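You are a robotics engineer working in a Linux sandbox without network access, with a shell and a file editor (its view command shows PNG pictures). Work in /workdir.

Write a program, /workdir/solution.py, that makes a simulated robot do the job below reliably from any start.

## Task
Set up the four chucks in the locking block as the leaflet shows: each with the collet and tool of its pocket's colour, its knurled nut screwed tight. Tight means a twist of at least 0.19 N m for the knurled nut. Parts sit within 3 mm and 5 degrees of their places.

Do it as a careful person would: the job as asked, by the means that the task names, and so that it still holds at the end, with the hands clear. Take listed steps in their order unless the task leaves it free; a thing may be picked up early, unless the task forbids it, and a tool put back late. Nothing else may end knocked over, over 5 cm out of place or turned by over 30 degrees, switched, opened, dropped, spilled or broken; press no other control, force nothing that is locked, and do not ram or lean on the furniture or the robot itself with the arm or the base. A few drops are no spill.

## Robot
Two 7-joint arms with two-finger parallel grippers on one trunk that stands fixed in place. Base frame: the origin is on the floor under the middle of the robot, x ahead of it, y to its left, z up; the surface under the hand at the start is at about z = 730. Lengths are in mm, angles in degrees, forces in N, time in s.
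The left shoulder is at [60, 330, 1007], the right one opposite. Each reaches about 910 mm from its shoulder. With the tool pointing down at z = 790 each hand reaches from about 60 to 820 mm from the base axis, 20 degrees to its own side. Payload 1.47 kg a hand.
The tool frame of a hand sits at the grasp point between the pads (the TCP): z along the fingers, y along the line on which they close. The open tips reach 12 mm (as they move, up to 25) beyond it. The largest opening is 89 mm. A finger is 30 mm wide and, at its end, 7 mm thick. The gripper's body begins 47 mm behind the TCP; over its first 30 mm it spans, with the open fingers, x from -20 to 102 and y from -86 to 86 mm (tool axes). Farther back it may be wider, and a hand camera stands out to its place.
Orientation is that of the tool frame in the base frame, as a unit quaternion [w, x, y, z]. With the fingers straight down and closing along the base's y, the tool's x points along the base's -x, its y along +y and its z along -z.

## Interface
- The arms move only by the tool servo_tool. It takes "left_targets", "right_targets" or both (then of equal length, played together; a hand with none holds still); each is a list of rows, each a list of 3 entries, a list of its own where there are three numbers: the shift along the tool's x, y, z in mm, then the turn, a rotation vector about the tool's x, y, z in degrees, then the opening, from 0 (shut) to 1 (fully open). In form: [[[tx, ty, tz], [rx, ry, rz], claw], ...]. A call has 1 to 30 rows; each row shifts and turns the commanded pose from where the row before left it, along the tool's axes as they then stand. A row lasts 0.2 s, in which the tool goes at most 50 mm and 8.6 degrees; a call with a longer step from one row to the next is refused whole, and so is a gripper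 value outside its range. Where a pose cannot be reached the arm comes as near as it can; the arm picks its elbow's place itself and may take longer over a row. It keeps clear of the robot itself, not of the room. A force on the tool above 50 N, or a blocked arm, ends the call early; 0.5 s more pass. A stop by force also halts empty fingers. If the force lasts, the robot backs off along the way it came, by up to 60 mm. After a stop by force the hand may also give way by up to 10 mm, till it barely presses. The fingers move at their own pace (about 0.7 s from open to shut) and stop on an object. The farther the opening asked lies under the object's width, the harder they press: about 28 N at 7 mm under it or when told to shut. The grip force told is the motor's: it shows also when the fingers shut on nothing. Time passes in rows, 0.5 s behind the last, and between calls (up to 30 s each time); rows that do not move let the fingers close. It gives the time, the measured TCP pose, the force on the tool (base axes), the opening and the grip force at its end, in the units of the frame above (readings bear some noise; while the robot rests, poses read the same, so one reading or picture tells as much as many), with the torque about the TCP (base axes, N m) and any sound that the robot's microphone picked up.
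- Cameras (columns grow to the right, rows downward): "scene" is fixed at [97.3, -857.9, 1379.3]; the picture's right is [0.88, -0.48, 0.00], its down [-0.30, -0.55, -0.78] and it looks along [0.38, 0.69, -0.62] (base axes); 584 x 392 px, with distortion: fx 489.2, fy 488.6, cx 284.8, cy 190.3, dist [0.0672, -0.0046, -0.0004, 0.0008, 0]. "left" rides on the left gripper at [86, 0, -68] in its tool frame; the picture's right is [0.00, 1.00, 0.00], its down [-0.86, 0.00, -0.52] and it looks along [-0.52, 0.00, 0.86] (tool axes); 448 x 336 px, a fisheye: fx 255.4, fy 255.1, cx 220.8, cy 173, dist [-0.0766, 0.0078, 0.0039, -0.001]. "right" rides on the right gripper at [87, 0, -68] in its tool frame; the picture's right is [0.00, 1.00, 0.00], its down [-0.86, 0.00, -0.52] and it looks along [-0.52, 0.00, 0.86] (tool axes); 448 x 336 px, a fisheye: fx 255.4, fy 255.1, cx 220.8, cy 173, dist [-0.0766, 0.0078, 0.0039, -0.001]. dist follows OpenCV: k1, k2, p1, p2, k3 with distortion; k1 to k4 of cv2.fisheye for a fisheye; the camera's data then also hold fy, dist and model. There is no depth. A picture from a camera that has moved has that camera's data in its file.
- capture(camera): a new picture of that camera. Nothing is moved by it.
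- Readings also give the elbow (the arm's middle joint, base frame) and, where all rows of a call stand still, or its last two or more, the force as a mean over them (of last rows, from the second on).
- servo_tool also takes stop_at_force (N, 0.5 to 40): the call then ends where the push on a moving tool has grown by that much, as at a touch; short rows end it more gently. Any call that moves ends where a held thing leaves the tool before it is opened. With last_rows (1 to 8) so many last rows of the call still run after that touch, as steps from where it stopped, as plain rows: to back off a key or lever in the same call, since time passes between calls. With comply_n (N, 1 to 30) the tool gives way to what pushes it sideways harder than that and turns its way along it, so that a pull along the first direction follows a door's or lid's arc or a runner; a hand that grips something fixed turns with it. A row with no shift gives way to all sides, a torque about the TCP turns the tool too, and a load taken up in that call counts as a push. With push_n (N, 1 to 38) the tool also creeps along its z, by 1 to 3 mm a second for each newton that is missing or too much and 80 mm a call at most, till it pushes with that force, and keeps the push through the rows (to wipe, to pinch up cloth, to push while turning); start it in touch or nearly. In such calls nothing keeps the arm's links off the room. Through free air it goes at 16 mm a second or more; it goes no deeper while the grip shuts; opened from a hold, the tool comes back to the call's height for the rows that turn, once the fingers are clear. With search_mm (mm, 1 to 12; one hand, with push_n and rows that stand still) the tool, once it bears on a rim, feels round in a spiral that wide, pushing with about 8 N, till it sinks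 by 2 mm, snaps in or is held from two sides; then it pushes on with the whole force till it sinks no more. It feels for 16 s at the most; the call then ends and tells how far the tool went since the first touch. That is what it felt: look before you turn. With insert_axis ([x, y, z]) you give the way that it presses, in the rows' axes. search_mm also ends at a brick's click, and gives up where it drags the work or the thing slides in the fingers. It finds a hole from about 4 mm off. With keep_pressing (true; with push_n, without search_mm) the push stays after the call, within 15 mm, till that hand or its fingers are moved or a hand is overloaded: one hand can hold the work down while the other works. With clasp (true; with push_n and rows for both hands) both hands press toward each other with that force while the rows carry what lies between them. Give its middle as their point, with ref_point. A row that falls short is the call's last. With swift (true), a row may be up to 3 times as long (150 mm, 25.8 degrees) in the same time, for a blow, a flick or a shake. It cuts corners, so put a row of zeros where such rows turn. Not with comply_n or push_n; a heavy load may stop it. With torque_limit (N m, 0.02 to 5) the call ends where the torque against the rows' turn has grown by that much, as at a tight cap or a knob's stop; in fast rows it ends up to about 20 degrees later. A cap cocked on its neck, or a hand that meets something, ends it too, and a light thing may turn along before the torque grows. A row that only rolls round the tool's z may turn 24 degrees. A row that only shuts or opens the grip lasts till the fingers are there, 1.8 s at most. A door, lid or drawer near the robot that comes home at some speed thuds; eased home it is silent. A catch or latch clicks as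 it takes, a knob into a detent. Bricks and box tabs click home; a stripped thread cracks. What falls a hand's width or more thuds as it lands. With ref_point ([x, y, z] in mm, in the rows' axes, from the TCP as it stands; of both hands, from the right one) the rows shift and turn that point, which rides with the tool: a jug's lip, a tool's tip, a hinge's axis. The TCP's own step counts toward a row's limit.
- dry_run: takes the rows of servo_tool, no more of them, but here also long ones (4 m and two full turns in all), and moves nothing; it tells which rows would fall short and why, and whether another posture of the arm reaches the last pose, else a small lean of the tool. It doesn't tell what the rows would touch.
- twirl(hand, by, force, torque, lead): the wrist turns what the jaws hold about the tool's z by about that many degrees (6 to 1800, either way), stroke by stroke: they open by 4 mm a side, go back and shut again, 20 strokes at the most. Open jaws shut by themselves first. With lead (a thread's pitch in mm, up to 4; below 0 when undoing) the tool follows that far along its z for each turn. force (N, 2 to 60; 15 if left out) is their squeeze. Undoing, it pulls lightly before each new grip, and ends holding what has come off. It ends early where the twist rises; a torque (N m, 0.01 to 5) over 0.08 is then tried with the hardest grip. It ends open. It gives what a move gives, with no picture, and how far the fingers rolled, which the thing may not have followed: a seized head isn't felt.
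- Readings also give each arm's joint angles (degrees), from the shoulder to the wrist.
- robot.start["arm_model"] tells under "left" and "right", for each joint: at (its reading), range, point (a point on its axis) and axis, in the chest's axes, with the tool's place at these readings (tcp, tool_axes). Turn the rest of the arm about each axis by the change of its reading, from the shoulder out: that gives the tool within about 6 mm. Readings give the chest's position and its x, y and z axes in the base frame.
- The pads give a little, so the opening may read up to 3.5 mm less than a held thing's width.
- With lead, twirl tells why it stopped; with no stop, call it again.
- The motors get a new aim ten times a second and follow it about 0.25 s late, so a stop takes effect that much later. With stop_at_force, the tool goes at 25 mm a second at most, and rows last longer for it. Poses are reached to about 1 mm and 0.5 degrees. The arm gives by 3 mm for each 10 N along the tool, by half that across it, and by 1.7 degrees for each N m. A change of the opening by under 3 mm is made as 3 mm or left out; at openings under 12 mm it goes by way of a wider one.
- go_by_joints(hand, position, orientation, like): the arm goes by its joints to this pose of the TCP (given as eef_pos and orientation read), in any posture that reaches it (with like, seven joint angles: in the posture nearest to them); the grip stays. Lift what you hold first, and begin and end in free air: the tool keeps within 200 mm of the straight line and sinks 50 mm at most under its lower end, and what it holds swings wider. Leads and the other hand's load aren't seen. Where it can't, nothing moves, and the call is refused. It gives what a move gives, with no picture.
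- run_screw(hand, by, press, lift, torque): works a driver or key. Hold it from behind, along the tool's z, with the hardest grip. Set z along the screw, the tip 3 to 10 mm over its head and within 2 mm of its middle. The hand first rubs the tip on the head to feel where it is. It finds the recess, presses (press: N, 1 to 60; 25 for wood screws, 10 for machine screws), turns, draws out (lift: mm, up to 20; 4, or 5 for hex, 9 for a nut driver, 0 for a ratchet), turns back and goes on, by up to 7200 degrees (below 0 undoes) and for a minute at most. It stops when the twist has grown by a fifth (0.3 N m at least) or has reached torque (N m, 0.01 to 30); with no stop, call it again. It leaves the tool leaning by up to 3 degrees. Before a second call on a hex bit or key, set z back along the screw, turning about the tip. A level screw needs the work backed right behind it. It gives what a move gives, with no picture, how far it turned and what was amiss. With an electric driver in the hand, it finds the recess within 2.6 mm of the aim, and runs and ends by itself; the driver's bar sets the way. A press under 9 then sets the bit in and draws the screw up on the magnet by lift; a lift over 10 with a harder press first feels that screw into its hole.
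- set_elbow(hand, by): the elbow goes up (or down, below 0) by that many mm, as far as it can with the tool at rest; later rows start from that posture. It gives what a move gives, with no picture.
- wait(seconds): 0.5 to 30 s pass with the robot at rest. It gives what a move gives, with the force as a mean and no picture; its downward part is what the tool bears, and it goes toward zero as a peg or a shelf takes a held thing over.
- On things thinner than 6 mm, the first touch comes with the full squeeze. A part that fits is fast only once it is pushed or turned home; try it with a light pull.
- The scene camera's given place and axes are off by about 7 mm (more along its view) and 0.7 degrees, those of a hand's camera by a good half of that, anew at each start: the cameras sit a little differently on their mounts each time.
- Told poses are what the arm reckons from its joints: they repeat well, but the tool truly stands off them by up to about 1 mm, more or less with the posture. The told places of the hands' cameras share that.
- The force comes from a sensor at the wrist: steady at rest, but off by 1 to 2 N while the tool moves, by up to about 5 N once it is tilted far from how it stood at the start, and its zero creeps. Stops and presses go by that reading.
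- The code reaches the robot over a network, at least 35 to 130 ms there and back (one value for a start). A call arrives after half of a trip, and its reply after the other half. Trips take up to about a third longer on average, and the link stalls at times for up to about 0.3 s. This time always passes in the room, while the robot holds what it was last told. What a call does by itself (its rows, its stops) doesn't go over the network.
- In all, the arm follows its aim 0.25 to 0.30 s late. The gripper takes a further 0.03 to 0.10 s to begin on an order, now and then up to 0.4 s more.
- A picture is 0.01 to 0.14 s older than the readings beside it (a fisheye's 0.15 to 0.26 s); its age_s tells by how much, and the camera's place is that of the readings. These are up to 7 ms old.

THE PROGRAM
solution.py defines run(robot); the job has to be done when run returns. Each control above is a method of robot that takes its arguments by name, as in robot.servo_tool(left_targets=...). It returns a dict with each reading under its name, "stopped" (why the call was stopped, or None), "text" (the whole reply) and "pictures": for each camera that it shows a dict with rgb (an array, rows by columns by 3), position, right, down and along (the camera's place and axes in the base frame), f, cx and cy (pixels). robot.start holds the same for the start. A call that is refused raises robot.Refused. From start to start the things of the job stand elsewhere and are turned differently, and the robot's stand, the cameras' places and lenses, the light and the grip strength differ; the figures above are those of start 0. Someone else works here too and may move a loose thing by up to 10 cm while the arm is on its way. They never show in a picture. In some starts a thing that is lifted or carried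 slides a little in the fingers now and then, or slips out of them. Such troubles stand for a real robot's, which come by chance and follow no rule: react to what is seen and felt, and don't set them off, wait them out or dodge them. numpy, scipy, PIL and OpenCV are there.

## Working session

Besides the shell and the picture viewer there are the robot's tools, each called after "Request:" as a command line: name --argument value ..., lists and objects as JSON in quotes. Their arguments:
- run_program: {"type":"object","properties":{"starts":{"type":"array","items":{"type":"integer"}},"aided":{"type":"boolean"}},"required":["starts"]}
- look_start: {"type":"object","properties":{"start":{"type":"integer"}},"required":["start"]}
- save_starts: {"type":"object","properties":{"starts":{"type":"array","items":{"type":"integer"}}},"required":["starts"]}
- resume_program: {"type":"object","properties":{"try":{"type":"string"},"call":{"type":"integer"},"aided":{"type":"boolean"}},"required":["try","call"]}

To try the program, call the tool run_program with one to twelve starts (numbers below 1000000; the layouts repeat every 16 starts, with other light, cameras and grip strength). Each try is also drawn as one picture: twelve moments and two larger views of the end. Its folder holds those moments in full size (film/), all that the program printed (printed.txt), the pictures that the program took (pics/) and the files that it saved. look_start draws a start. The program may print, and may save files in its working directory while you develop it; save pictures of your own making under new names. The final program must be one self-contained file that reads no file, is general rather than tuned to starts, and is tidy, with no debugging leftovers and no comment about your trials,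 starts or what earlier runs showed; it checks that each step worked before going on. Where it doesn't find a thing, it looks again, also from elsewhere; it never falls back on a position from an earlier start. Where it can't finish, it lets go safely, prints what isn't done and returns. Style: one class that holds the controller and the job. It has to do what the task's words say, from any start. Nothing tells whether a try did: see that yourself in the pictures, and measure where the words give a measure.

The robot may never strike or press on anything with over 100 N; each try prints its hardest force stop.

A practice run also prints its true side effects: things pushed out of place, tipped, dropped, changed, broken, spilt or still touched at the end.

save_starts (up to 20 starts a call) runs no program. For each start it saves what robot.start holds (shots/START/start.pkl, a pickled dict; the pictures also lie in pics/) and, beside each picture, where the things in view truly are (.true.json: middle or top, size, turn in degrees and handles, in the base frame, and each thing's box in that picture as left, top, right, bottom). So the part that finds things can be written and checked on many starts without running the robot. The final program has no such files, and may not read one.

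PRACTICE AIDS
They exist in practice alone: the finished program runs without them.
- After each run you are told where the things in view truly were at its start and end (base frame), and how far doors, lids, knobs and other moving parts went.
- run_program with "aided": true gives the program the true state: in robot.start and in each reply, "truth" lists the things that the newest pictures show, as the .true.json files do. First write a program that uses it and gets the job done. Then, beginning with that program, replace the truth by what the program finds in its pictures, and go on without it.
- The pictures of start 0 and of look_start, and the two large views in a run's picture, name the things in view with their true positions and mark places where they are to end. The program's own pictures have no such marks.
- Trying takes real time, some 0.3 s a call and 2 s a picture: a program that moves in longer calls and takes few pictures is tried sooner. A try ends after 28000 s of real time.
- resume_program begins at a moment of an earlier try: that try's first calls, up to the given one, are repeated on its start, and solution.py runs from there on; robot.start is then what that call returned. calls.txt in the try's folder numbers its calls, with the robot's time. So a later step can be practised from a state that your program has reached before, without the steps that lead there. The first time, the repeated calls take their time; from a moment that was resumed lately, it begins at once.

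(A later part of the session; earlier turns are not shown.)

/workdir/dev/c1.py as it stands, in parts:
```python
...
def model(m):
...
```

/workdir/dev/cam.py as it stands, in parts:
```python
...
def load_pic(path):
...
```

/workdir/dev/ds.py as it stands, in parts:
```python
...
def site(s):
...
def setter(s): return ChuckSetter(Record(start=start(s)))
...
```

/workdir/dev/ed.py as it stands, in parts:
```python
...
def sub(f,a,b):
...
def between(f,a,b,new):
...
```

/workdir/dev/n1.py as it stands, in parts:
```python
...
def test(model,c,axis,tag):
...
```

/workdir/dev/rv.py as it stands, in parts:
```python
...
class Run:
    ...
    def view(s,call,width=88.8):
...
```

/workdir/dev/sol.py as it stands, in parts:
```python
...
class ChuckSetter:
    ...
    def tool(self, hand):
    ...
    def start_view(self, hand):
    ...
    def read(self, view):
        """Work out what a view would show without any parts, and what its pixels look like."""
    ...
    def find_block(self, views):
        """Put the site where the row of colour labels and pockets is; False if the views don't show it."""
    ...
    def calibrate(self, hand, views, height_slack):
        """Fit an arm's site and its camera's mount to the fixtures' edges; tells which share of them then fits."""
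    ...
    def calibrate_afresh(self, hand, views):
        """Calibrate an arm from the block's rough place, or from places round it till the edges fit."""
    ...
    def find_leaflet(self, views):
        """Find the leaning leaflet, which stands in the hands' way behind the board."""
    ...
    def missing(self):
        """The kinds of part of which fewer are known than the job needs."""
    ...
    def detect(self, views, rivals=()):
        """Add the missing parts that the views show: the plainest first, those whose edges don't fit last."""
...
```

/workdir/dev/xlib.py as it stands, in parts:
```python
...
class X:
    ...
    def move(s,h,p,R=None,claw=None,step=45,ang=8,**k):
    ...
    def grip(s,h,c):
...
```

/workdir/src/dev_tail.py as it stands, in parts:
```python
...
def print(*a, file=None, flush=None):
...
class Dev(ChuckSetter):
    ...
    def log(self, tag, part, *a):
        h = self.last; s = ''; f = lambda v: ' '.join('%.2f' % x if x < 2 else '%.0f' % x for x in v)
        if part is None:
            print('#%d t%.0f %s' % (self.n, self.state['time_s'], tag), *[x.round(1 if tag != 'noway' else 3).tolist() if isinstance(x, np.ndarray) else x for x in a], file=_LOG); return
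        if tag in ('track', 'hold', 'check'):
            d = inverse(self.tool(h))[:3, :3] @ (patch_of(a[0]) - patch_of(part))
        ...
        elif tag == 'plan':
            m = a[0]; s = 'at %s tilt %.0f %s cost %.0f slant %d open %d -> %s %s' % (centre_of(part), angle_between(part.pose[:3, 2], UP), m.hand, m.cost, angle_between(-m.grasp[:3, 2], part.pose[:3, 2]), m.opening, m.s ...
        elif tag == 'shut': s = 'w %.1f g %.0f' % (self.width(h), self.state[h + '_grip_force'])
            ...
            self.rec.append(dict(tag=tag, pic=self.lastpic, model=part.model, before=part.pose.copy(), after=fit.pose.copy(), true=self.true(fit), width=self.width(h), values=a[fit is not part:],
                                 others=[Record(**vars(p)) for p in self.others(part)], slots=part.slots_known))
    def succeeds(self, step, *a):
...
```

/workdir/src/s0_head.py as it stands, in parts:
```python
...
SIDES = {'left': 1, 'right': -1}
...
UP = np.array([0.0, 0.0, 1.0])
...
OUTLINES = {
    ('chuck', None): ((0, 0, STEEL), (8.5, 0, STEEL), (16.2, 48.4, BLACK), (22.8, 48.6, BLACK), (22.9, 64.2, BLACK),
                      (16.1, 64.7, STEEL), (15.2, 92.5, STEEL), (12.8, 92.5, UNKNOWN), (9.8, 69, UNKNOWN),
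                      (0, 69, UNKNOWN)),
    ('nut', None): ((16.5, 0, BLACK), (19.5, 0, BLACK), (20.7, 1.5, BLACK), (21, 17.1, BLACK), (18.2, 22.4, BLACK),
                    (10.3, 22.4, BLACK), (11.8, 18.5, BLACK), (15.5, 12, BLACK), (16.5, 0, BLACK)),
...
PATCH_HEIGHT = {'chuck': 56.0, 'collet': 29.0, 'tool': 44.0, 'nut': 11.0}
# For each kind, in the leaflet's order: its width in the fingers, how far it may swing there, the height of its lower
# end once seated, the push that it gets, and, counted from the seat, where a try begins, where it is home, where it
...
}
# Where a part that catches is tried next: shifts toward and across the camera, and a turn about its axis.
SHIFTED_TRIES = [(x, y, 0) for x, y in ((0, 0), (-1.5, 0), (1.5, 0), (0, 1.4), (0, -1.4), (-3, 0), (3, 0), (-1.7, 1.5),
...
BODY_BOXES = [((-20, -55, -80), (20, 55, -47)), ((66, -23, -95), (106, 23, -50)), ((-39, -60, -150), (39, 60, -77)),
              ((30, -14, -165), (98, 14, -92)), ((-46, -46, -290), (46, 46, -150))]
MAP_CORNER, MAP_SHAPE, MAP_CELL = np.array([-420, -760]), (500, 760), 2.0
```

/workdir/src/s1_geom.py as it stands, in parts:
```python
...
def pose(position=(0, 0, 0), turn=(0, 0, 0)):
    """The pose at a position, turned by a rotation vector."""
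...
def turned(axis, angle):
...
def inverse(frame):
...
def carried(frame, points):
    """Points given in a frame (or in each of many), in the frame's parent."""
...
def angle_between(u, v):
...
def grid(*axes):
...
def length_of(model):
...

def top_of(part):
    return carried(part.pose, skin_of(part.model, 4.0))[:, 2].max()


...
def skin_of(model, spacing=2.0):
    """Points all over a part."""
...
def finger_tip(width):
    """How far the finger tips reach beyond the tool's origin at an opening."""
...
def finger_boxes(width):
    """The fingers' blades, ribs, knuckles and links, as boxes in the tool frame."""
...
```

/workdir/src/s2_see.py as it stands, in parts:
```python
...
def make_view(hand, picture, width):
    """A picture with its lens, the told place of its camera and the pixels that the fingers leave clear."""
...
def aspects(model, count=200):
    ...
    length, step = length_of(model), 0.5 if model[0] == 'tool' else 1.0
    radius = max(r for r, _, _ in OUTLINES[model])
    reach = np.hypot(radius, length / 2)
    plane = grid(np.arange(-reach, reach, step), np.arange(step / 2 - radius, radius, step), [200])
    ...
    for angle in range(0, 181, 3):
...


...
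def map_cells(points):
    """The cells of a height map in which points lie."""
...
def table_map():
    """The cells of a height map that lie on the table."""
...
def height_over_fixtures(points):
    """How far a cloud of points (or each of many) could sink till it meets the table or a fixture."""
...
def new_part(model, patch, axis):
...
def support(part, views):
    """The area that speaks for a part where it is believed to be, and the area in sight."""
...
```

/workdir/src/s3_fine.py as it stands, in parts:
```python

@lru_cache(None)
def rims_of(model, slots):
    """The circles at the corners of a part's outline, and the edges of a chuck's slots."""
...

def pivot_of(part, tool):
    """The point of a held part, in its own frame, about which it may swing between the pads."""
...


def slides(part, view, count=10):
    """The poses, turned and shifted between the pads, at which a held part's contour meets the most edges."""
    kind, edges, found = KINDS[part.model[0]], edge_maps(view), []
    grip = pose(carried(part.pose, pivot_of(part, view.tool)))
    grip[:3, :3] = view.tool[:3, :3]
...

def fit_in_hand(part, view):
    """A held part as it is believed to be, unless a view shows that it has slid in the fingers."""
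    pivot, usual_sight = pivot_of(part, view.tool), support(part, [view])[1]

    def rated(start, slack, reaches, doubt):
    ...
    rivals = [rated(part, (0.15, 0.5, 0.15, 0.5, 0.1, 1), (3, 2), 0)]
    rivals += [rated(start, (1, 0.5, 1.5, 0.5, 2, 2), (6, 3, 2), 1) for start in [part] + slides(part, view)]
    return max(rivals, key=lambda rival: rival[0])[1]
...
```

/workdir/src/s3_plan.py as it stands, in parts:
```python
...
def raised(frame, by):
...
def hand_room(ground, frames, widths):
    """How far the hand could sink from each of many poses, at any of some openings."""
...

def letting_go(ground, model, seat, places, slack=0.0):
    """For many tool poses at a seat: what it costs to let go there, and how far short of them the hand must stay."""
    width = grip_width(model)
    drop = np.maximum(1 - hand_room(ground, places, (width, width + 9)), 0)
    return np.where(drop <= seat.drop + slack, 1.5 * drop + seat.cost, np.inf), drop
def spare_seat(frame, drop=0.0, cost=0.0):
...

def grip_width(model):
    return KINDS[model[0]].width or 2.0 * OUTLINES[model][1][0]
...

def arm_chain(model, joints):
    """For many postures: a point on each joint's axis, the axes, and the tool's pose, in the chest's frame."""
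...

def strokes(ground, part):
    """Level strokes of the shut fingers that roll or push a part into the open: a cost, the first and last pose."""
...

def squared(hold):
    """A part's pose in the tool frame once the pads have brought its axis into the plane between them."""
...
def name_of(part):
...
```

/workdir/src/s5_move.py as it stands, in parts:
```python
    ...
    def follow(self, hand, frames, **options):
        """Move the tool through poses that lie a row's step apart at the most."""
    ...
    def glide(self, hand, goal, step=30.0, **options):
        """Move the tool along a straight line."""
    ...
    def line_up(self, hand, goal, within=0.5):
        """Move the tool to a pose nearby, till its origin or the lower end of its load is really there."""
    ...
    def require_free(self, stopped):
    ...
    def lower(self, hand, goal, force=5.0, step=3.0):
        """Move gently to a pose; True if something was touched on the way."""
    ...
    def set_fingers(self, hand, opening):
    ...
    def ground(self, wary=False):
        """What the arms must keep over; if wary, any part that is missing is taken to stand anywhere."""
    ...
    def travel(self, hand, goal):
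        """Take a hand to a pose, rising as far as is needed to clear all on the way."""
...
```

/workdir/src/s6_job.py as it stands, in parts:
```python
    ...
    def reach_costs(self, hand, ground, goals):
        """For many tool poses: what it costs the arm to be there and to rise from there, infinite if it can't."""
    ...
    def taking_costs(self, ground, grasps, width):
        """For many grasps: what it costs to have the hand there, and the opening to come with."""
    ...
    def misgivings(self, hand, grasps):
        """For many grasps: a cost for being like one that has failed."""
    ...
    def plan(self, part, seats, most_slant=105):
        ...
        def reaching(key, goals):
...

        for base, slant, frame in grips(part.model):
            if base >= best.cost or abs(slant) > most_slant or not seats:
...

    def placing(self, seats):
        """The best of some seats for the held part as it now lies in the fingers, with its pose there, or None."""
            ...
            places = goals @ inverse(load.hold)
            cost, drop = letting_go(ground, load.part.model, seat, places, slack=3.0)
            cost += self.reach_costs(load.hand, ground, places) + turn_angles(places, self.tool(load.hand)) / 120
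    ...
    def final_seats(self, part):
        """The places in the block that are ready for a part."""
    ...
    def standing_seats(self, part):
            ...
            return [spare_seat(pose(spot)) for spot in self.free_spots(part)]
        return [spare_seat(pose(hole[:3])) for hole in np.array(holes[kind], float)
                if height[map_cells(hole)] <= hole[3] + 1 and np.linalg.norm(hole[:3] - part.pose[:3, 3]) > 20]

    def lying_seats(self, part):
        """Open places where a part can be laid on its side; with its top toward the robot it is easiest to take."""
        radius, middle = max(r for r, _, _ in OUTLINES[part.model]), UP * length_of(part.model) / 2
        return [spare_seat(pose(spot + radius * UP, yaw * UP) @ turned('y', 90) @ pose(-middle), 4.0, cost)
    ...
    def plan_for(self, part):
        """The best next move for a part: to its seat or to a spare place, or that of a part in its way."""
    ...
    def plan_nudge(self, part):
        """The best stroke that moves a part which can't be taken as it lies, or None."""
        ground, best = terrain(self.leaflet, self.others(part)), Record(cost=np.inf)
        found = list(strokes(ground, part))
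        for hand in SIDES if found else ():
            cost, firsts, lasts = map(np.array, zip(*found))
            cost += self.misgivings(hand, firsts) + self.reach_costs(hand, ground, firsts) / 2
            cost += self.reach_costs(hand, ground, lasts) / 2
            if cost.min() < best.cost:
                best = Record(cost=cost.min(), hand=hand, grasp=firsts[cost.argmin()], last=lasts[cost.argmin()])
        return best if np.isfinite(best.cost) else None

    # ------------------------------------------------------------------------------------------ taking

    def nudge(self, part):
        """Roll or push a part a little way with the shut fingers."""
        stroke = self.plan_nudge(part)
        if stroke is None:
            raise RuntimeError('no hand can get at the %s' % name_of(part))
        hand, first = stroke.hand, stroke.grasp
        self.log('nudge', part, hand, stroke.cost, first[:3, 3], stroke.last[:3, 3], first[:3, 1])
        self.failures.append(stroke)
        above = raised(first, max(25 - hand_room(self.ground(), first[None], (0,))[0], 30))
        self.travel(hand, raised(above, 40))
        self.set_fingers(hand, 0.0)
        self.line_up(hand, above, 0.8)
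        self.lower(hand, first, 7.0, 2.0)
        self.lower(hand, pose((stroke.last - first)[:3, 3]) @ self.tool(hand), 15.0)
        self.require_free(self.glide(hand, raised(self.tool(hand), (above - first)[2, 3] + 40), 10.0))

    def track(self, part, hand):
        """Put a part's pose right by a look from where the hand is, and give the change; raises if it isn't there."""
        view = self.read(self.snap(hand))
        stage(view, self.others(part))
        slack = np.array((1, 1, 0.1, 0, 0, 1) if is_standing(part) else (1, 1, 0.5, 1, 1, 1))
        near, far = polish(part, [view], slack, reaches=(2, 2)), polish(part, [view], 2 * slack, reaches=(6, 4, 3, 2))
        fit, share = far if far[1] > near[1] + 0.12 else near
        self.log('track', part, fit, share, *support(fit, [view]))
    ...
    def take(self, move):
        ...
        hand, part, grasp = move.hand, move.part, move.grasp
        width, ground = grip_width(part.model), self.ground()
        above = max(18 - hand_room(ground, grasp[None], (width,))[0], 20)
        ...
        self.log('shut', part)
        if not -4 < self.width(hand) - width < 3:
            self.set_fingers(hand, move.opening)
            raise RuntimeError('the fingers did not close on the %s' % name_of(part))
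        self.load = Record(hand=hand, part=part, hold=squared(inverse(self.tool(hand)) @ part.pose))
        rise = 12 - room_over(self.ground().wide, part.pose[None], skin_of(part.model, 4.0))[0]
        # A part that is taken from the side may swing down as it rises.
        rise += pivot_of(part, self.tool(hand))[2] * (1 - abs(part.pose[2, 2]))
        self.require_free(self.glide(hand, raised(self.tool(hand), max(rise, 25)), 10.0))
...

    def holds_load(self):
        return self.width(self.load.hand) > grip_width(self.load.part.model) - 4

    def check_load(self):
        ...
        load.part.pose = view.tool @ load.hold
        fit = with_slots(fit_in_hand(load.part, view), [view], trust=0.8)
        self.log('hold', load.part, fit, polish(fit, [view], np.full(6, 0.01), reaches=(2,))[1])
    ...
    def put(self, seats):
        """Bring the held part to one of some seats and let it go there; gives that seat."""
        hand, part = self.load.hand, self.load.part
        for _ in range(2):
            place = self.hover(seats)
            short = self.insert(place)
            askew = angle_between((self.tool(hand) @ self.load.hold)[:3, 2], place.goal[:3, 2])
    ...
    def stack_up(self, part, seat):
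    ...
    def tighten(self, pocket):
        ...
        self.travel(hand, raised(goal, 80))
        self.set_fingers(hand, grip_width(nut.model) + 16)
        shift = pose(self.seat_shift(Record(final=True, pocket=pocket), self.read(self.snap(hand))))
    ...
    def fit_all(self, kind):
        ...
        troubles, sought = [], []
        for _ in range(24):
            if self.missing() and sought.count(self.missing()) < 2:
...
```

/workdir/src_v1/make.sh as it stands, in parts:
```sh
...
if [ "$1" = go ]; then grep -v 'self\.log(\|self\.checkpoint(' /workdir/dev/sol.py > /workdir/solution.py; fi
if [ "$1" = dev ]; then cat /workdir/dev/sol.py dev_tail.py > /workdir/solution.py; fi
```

View /workdir/dev/t2.png

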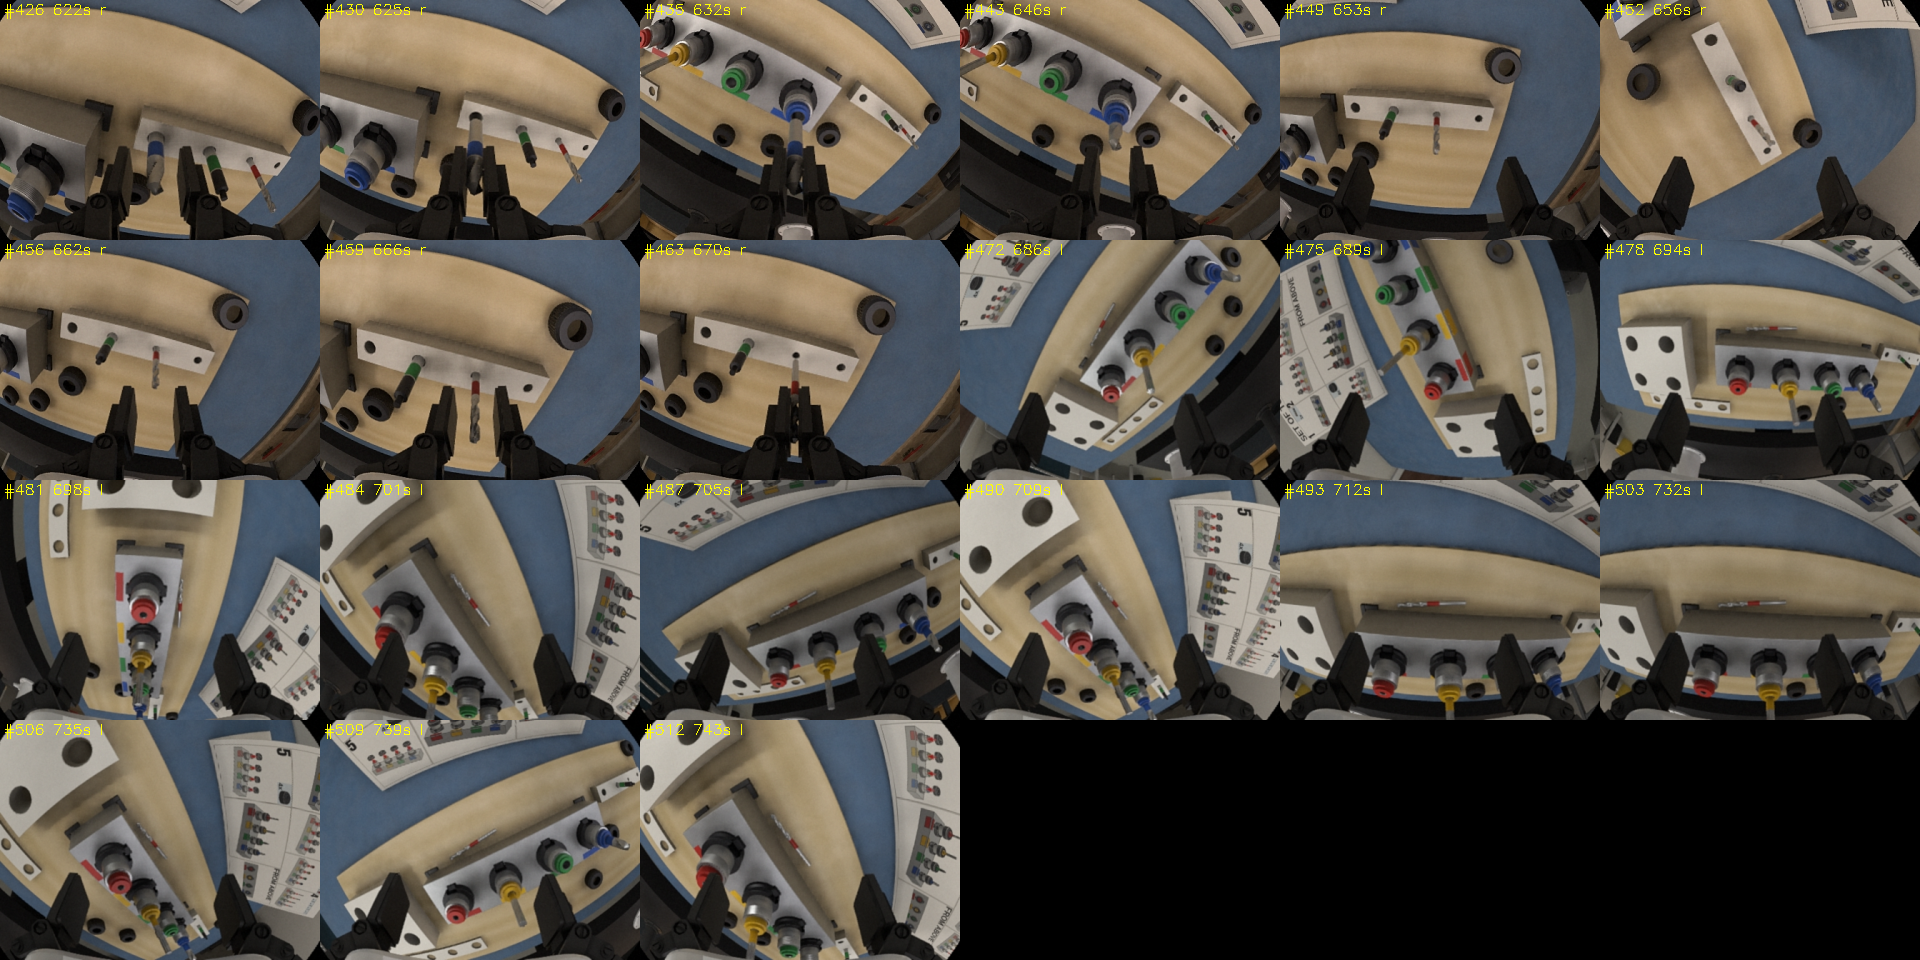

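```bash
cd /workdir/dev; cp -r ../src ../src_v2; cat > p.py <<'E'
from ed import *
between('s0_head.py',"# For each kind, in the leaflet's order:","# Where a part that catches",'''# For each kind, in the leaflet's order: how far it may swing in the fingers, the height of its lower end once seated,
# the push that it gets, and, counted from the seat, where a try begins, where it is home, where it can no longer
# fall out, and where it may be let go.
KINDS = {
    'chuck': Record(swing=96, seat=6.0, push=10.0, mouth=9.0, home=2.5, caught=9.0, drop=0.0),
    'collet': Record(swing=24, seat=76.0, push=4.0, mouth=16.0, home=13.0, caught=13.0, drop=12.0),
    'tool': Record(swing=16, seat=76.0, push=4.0, mouth=36.5, home=22.0, caught=22.0, drop=8.0),
    'nut': Record(swing=24, seat=93.0, push=5.0, mouth=8.0, home=2.5, caught=2.5, drop=0.5),
}
# Where each kind may be held: the stretch for the pads, the heights to aim at, how far the fingertips reach past the
# aim, the height about which it then swings, a cost, and a further cost for a part that lies and would swing there.
HANDLES = {
    'chuck': (Record(zone=(66, 92), aims=(80, 85), depths=(3, 6, 11), pivot=82, cost=0, droop=80),
              Record(zone=(49, 64), aims=(56,), depths=(11, 16), pivot=56, cost=5, droop=0),
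              Record(zone=(40, 48), aims=(29, 31, 33, 35, 37, 39), depths=(3, 6, 11), pivot=44, cost=60, droop=0)),
    'collet': (Record(zone=(24, 30), aims=(28.5, 32, 25), depths=(3, 6, 11), pivot=27, cost=0, droop=0),),
    'tool': (Record(zone=(46, 70), aims=(62,), depths=(3, 6, 11), pivot=66, cost=0, droop=0),
             Record(zone=(2, 36), aims=(38, 16), depths=(3, 6, 11), pivot=27, cost=25, droop=0)),
    'nut': (Record(zone=(3, 17), aims=(14, 11), depths=(3, 6, 11), pivot=12, cost=0, droop=0),),
}
''')
between('s3_fine.py',"def pivot_of(part, tool):","def slides(",'')
sub('s3_fine.py',"def slides(part, view, count=10):","def slides(part, pivot, view, count=10):")
sub('s3_fine.py',"pose(carried(part.pose, pivot_of(part, view.tool)))","pose(carried(part.pose, pivot))")
sub('s3_fine.py',"def fit_in_hand(part, view):","def fit_in_hand(part, pivot, view):")
sub('s3_fine.py',"    pivot, usual_sight = pivot_of(part, view.tool), support(part, [view])[1]\n","    usual_sight = support(part, [view])[1]\n")
sub('s3_fine.py',"slides(part, view)]","slides(part, pivot, view)]")
sub('s3_plan.py',"""def letting_go(ground, model, seat, places, slack=0.0):""","""def letting_go(ground, width, seat, places, slack=0.0):""")
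sub('s3_plan.py',"""    width = grip_width(model)
    drop =""","""    drop =""")
between('s3_plan.py',"def grip_width(model):","def arm_chain(",'''def width_of(model, low=-np.inf, high=np.inf):
    """A part's greatest width between two heights."""
    x, y, z = skin_of(model).T
    return 2 * np.hypot(x, y)[(z >= low) & (z <= high)].max()


@lru_cache(None)
def grips(model):
    """The ways to hold a part, the best first, each with the hand's slant to the part's axis and its pose there."""
    skin, found = skin_of(model, 3.0), []
    for handle, slant in product(HANDLES[model[0]], range(-165, 181, 15)):
        width = width_of(model, *handle.zone)
        tip, boxes = finger_tip(width), [np.sort(box, 0) for box in finger_boxes(width + 1.5) + BODY_BOXES]
        # A long part that points at the camera shows little of how it lies in the fingers.
        base = handle.cost + abs(slant) / 3 + 12 * (slant % 180 in (30, 45, 60) and length_of(model) > 50)
        for aim, across, deep in product(handle.aims, (0, -6, 6, -11, 11), handle.depths):
            frame = pose(UP * aim) @ turned('y', 180 + slant) @ pose((-across, 0, deep - tip))
            x, _, z = carried(inverse(frame), np.outer(np.arange(*handle.zone) + 0.5, UP)).T
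            held = np.mean((np.abs(x) < 14) & (z < tip - 1.5) & (z > tip - 38))
            points = carried(inverse(frame), skin)
            struck = (((points > low - (2, 0, 2)) & (points < high + (2, 0, 2))).all(1).any() for low, high in boxes)
            if held >= 0.2 and not any(struck):
                cost = base + 15 * (1 - held) + abs(across) * (0.3 if slant == 0 else 0.1) + deep / 50
                found.append(Record(cost=cost + 0.5 * handle.aims.index(aim), slant=slant, frame=frame, width=width,
                                    pivot=handle.pivot * UP, droop=handle.droop))
    return sorted(found, key=lambda grip: grip.cost)


''')
between('s3_plan.py',"def strokes(ground, part):","def squared(hold):",'''def ways_out(ground, part):
    """Level courses along and across a part: how far it can go on each, and how open a place it then has."""
    level = (cv2.morphologyEx(ground.fine, cv2.MORPH_GRADIENT, None) < 3) & table_map()
    openness = sum(np.minimum(ndimage.distance_transform_edt(free) * MAP_CELL, enough)
                   for free, enough in ((level, 45), (ground.fine < 70, 90)))
    core = carried(part.pose, skin_of(part.model) * (0.6, 0.6, 1))
    for heading in range(0, 360, 90):
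        course = turned('z', heading + np.degrees(np.arctan2(part.pose[1, 2], part.pose[0, 2])))
        moves = core + np.arange(0, 31, 5)[:, None, None] * course[:3, 0]
        gaps = height_over_fixtures(moves)
        steps = np.sum(np.minimum.accumulate(gaps) > gaps[0] - 3) - 1
        if steps > 1:
            yield course, 5 * steps, openness[map_cells(moves[steps])].mean()


def strokes(ground, part):
    """Ways to roll or drag a part into the open under the shut fingertips."""
    axis, length = part.pose[:3, 2], length_of(part.model)
    crests = np.array([carried(part.pose, z * UP) + width_of(part.model, z - 4, z + 4) / 2 * (UP - axis * axis[2])
                       for z in np.linspace(6, length - 6, 7)])
    crests = crests[crests[:, 2] > crests[:, 2].max() - 6]
    for course, way, openness in ways_out(ground, part):
        ahead, rolls = course[:3, 0], abs(axis[2]) < 0.9 and abs(axis @ course[:3, 0]) < 0.1
        for crest, turn, lean in product(crests, range(0, 360, 90), (0, 6)):
            # The overlap is how far the rear edge of the fingertips lies behind the part's crest.
            rear, side = (7, 15) if turn % 180 else (15, 7)
            overlaps, offsets = grid(np.arange(2 * rear - 8, -4 * rolls, -1.5), (0, side - 3, 3 - side)).T
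            tips = turned('y', lean) @ pose((rear, 0, 0), turn * UP) @ turned('y', 180) @ pose(-finger_tip(0) * UP)
            frames = np.tile(course @ tips, (3, len(overlaps), 1, 1))
            frames[..., :3, 3] += crest - np.outer(overlaps, ahead) + np.outer(offsets, course[:3, 1])
            frames[..., :3, 3] += np.outer((0, 0.5, 1), ahead)[:, None] * way
            free = np.flatnonzero((hand_room(ground, frames.reshape(-1, 4, 4), (0,)).reshape(3, -1) > 0.5).all(0))
            for k in free[:1]:
                aside = abs(axis @ (crest - crests.mean(0))) + abs(offsets[k])
                yield Record(cost=lean / 3 + aside / 8 - overlaps[k] / 2 - openness, grasp=raised(frames[0, k], 2.5),
                             last=frames[2, k], ahead=ahead, way=way, rolls=rolls, overlap=overlaps[k])


''')
between('s6_job.py',"        for base, slant, frame in grips(part.model):","    def placing(self",'''        for grip in grips(part.model):
            base = grip.cost + grip.droop * np.hypot(*part.pose[:2, 2])
            if base >= best.cost or abs(grip.slant) > most_slant or not seats:
                continue
            grasps = part.pose @ turns @ grip.frame
            taking, openings = self.taking_costs(ground, grasps, grip.width)
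            for hand, (k, seat) in product(SIDES, enumerate(seats)) if np.isfinite(taking).any() else ():
                cost = base + taking + reaching((hand, grip.slant), grasps) + self.misgivings(hand, grasps)
                cost += 3 * (hand in self.parked)
                if cost.min() + seat.cost >= best.cost:
                    continue
                places = seat.pose @ turns @ grip.frame
                giving = letting_go(ground, grip.width, seat, places)[0]
                if np.isfinite(giving).any():
                    cost = cost[:, None] + giving + reaching((hand, grip.slant, k), places)
                    cost += np.where(apart % 12 * seat.keyed, np.inf, np.abs((apart + 12) % 24 - 12) / 8)
                    i, j = np.unravel_index(cost.argmin(), cost.shape)
                    if cost[i, j] < best.cost:
                        best = Record(cost=cost[i, j], hand=hand, part=part, seat=seat, grip=grip, grasp=grasps[i],
                                      opening=openings[i])
        return best if np.isfinite(best.cost) else None

''')
sub('s6_job.py',"letting_go(ground, load.part.model, seat, places, slack=3.0)","letting_go(ground, load.grip.width, seat, places, slack=3.0)")
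sub('s6_job.py',"""        return [spare_seat(pose(hole[:3])) for hole in np.array(holes[kind], float)
""","""        return [spare_seat(pose(hole[:3]), 18.0 * (kind == 'chuck')) for hole in np.array(holes[kind], float)
""")
sub('s6_job.py',"radius, middle = max(r for r, _, _ in OUTLINES[part.model]), UP","radius, middle = width_of(part.model) / 2, UP")
sub('s2_see.py',"    radius = max(r for r, _, _ in OUTLINES[model])\n","    radius = width_of(model) / 2\n")
between('s6_job.py',"        found = list(strokes(ground, part))","    def track(",'''        found = list(strokes(ground, part))
        for hand in SIDES if found else ():
            cost, firsts, lasts = map(np.array, zip(*[(stroke.cost, stroke.grasp, stroke.last) for stroke in found]))
            cost += (self.reach_costs(hand, ground, firsts) + self.reach_costs(hand, ground, lasts)) / 4
            cost += self.misgivings(hand, firsts) / 6 + 3 * (hand in self.parked)
            if cost.min() < best.cost:
                best = Record(**{**vars(found[cost.argmin()]), 'cost': cost.min(), 'hand': hand})
        return best if np.isfinite(best.cost) else None

    # ------------------------------------------------------------------------------------------ taking

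    def nudge(self, part):
        """Roll or drag a part a little way under the shut fingertips."""
        stroke = self.plan_nudge(part)
        if stroke is None:
            raise RuntimeError('no hand can get at the %s' % name_of(part))
        hand, first, ahead = stroke.hand, stroke.grasp, stroke.ahead
        self.failures.append(stroke)
        above = max(25 - hand_room(self.ground(), first[None], (0,))[0], 30)
        self.travel(hand, raised(first, above + 40))
        self.set_fingers(hand, 0.0)
        self.line_up(hand, raised(first, above), 0.8)
        self.lower(hand, first, 5.0, 3.0)
        # The fingers back up as far as a wall behind lets them, and stop before the part rolls out from under them.
        self.lower(hand, pose(-6 * ahead) @ first, 3.0, 0.8)
        start = self.tool(hand)
        overlap = stroke.overlap + (first - start)[:3, 3] @ ahead
        length = min(1.6 * max(overlap - 0.7, 1.6), stroke.way) if stroke.rolls else stroke.way
        shifts = np.linspace(-16, length + 4, 30).clip(0, length)
        self.follow(hand, [pose(shift * ahead) @ start for shift in shifts], push_n=6.0)
        self.log('nudge', part, hand, stroke.cost, first[:3, 3], first[:3, 0], first[:3, 2], ahead, stroke.overlap, overlap, length, (self.tool(hand) - first)[:3, 3])
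        self.require_free(self.glide(hand, raised(self.tool(hand), above + 40), 10.0))

''')
sub('s6_job.py',"width, ground = grip_width(part.model), self.ground()","width, ground = move.grip.width, self.ground()")
sub('s6_job.py',"if not -4 < self.width(hand) - width < 3:","if not width - self.give(width) < self.width(hand) < width + 3:")
sub('s6_job.py',"Record(hand=hand, part=part, hold=","Record(hand=hand, part=part, grip=move.grip, hold=")
sub('s6_job.py',"rise += pivot_of(part, self.tool(hand))[2] * ","rise += move.grip.pivot[2] * ")
sub('s6_job.py',"""    def holds_load(self):
        return self.width(self.load.hand) > grip_width(self.load.part.model) - 4
""","""    def holds_load(self):
        return narrowest(self.load.grip.width) < self.width(self.load.hand)
""")
sub('s6_job.py',"width - self.give(width) <","narrowest(width) <")
sub('s3_plan.py',"def squared(hold):",'''def narrowest(width):
    """The least opening that the fingers may tell while they hold something of a width."""
    return 0.93 * width - 3.5


def squared(hold):''')
sub('s6_job.py',"fit_in_hand(load.part, view)","fit_in_hand(load.part, load.grip.pivot, view)")
sub('s6_job.py',"""        hand, part = self.load.hand, self.load.part
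        part.pose, self.load = self.tool(hand) @ self.load.hold, None
        self.set_fingers(hand, grip_width(part.model) + 9)
""","""        load, self.load = self.load, None
        load.part.pose = self.tool(load.hand) @ load.hold
        self.set_fingers(load.hand, load.grip.width + 9)
""")
sub('s6_job.py',"grip_width(nut.model) + 16","width_of(nut.model) + 16")
sub('s6_job.py',"for _ in range(24):","for _ in range(36):")
# width_of belongs with the geometry
s=open('s3_plan.py').read(); i=s.index('def width_of('); j=s.index('@lru_cache(None)\ndef grips'); w=s[i:j]; open('s3_plan.py','w').write(s[:i]+s[j:])
sub('s1_geom.py',"def top_of(part):",w+"def top_of(part):")
sub('dev_tail.py',"angle_between(-m.grasp[:3, 2], part.pose[:3, 2]), m.opening","m.grip.slant, m.opening")
sub('dev_tail.py',"slots=part.slots_known))","slots=part.slots_known, pivot=self.load and self.load.grip.pivot))")
E
python p.py; ../src/make.sh; grep -n grip_width ../src/*; python - <<'E'
from rv import *
import collections
for m in OUTLINES:
    G=grips(m); print(m,len(G),sorted({round(g.width,1) for g in G}))
print(sorted({(g.slant) for g in grips(('chuck',None)) if g.pivot[2]==56}))
E
cat > mkck.py <<'E'
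# mkck.py run start last_survey_call : a checkpoint built offline from a clean run's survey pictures
from rv import *
def build(run,st,nsurvey=26):
    d='/workdir/runs/'+run; J=setter(st)
    pics=[f for f in sorted(glob.glob(f'{d}/pics/*.png'),key=lambda f:int(os.path.basename(f).split('_')[0])) if not os.path.basename(f).startswith('000_')]
    V=[J.start_view(h) for h in SIDES]+[make_view('left' if 'left' in os.path.basename(f) else 'right',load_pic(f),88.8) for f in pics[:nsurvey]]
    assert J.find_block(V)
    for h in SIDES:
        J.site[h]=J.site['left'].copy(); own=[v for v in V if v.hand==h]; J.calibrate_afresh(h,own); J.site[h][2,3]=742; print(J.calibrate(h,own,0.01),J.site[h][:3,3])
    J.find_leaflet([J.read(v) for v in V]); J.detect([J.read(v) for v in V]); print(J.missing())
    return J
def save(J,f):
    d={k:v for k,v in vars(J).items() if k not in('robot','state')}; d['state']={k:v for k,v in J.state.items() if k!='pictures'}; pickle.dump(d,open(f,'wb'))
def seat(J,test):
    for kind in KINDS:
        for p in J.parts:
            if p.model[0]==kind and test(p) and J.final_seats(p): J.stack_up(p,J.final_seats(p)[0])
if __name__=='__main__':
    for run,st,tools,c,yaw in (('025_start100',100,(1,3),(53,60,3),-8),('025_start103',103,(1,2,3),(45,94,6),0)):
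        J=build(run,st,18); seat(J,lambda p:p.model[0] in('chuck','collet') or p.model[0]=='tool' and p.model[1] in tools)
        p=[p for p in J.parts if p.model==('tool',0)][0]; p.pose=new_part(p.model,np.array(c,float),carried(turned('z',-yaw),(0,1.,0))).pose
        J.parked={'right'}; save(J,f'/workdir/runs/{run}/ck_end.pkl')
        s=J.plan_nudge(p); print(J.plan_for(p),s)
E
OMP_NUM_THREADS=1 python mkck.py
```

```text
('chuck', None) 521 [np.float64(31.8), np.float64(32.1), np.float64(45.8)]
('nut', None) 720 [np.float64(41.9)]
('collet', 0) 932 [np.float64(24.9)]
('collet', 1) 932 [np.float64(24.9)]
('collet', 2) 932 [np.float64(24.9)]
('collet', 3) 932 [np.float64(24.9)]
('tool', 0) 673 [np.float64(6.0)]
('tool', 1) 650 [np.float64(8.0)]
('tool', 3) 653 [np.float64(12.0)]
('tool', 2) 672 [np.float64(10.0)]
[-165, -150, -135, -120, -105, -90, -75, -60, -45, -30, -15, 0, 15, 30, 45, 60, 75, 90, 105, 120, 135, 150, 165, 180]
0.8118863042058682 [489.36  28.61 742.  ]
0.8385714824852211 [488.98  30.66 742.  ]
[]
None namespace(cost=np.float64(-99.77587687322556), grasp=array([[ 0.98,  0.14, -0.1 , 63.08],
       [ 0.14, -0.99, -0.01, 63.44],
       [-0.1 ,  0.  , -0.99, 31.16],
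       [ 0.  ,  0.  ,  0.  ,  1.  ]]), last=array([[ 0.98,  0.14, -0.1 , 92.79],
       [ 0.14, -0.99, -0.01, 67.61],
       [-0.1 ,  0.  , -0.99, 28.66],
       [ 0.  ,  0.  ,  0.  ,  1.  ]]), ahead=array([0.99, 0.14, 0.  ]), way=np.int64(30), rolls=np.True_, overlap=np.float64(7.0), hand='left')
0.7759736573714818 [639.61  28.43 742.  ]
0.7983865341969786 [639.19  30.66 742.  ]
[]
None namespace(cost=np.float64(-81.544978313752), grasp=array([[ 1.  , -0.  , -0.  , 62.  ],
       [-0.  , -1.  ,  0.  , 96.  ],
       [-0.  ,  0.  , -1.  , 35.86],
       [ 0.  ,  0.  ,  0.  ,  1.  ]]), last=array([[ 1.  , -0.  , -0.  , 92.  ],
       [-0.  , -1.  ,  0.  , 96.  ],
       [-0.  ,  0.  , -1.  , 33.36],
       [ 0.  ,  0.  ,  0.  ,  1.  ]]), ahead=array([ 1., -0.,  0.]), way=np.int64(30), rolls=np.True_, overlap=np.float64(-2.0), hand='left')
```

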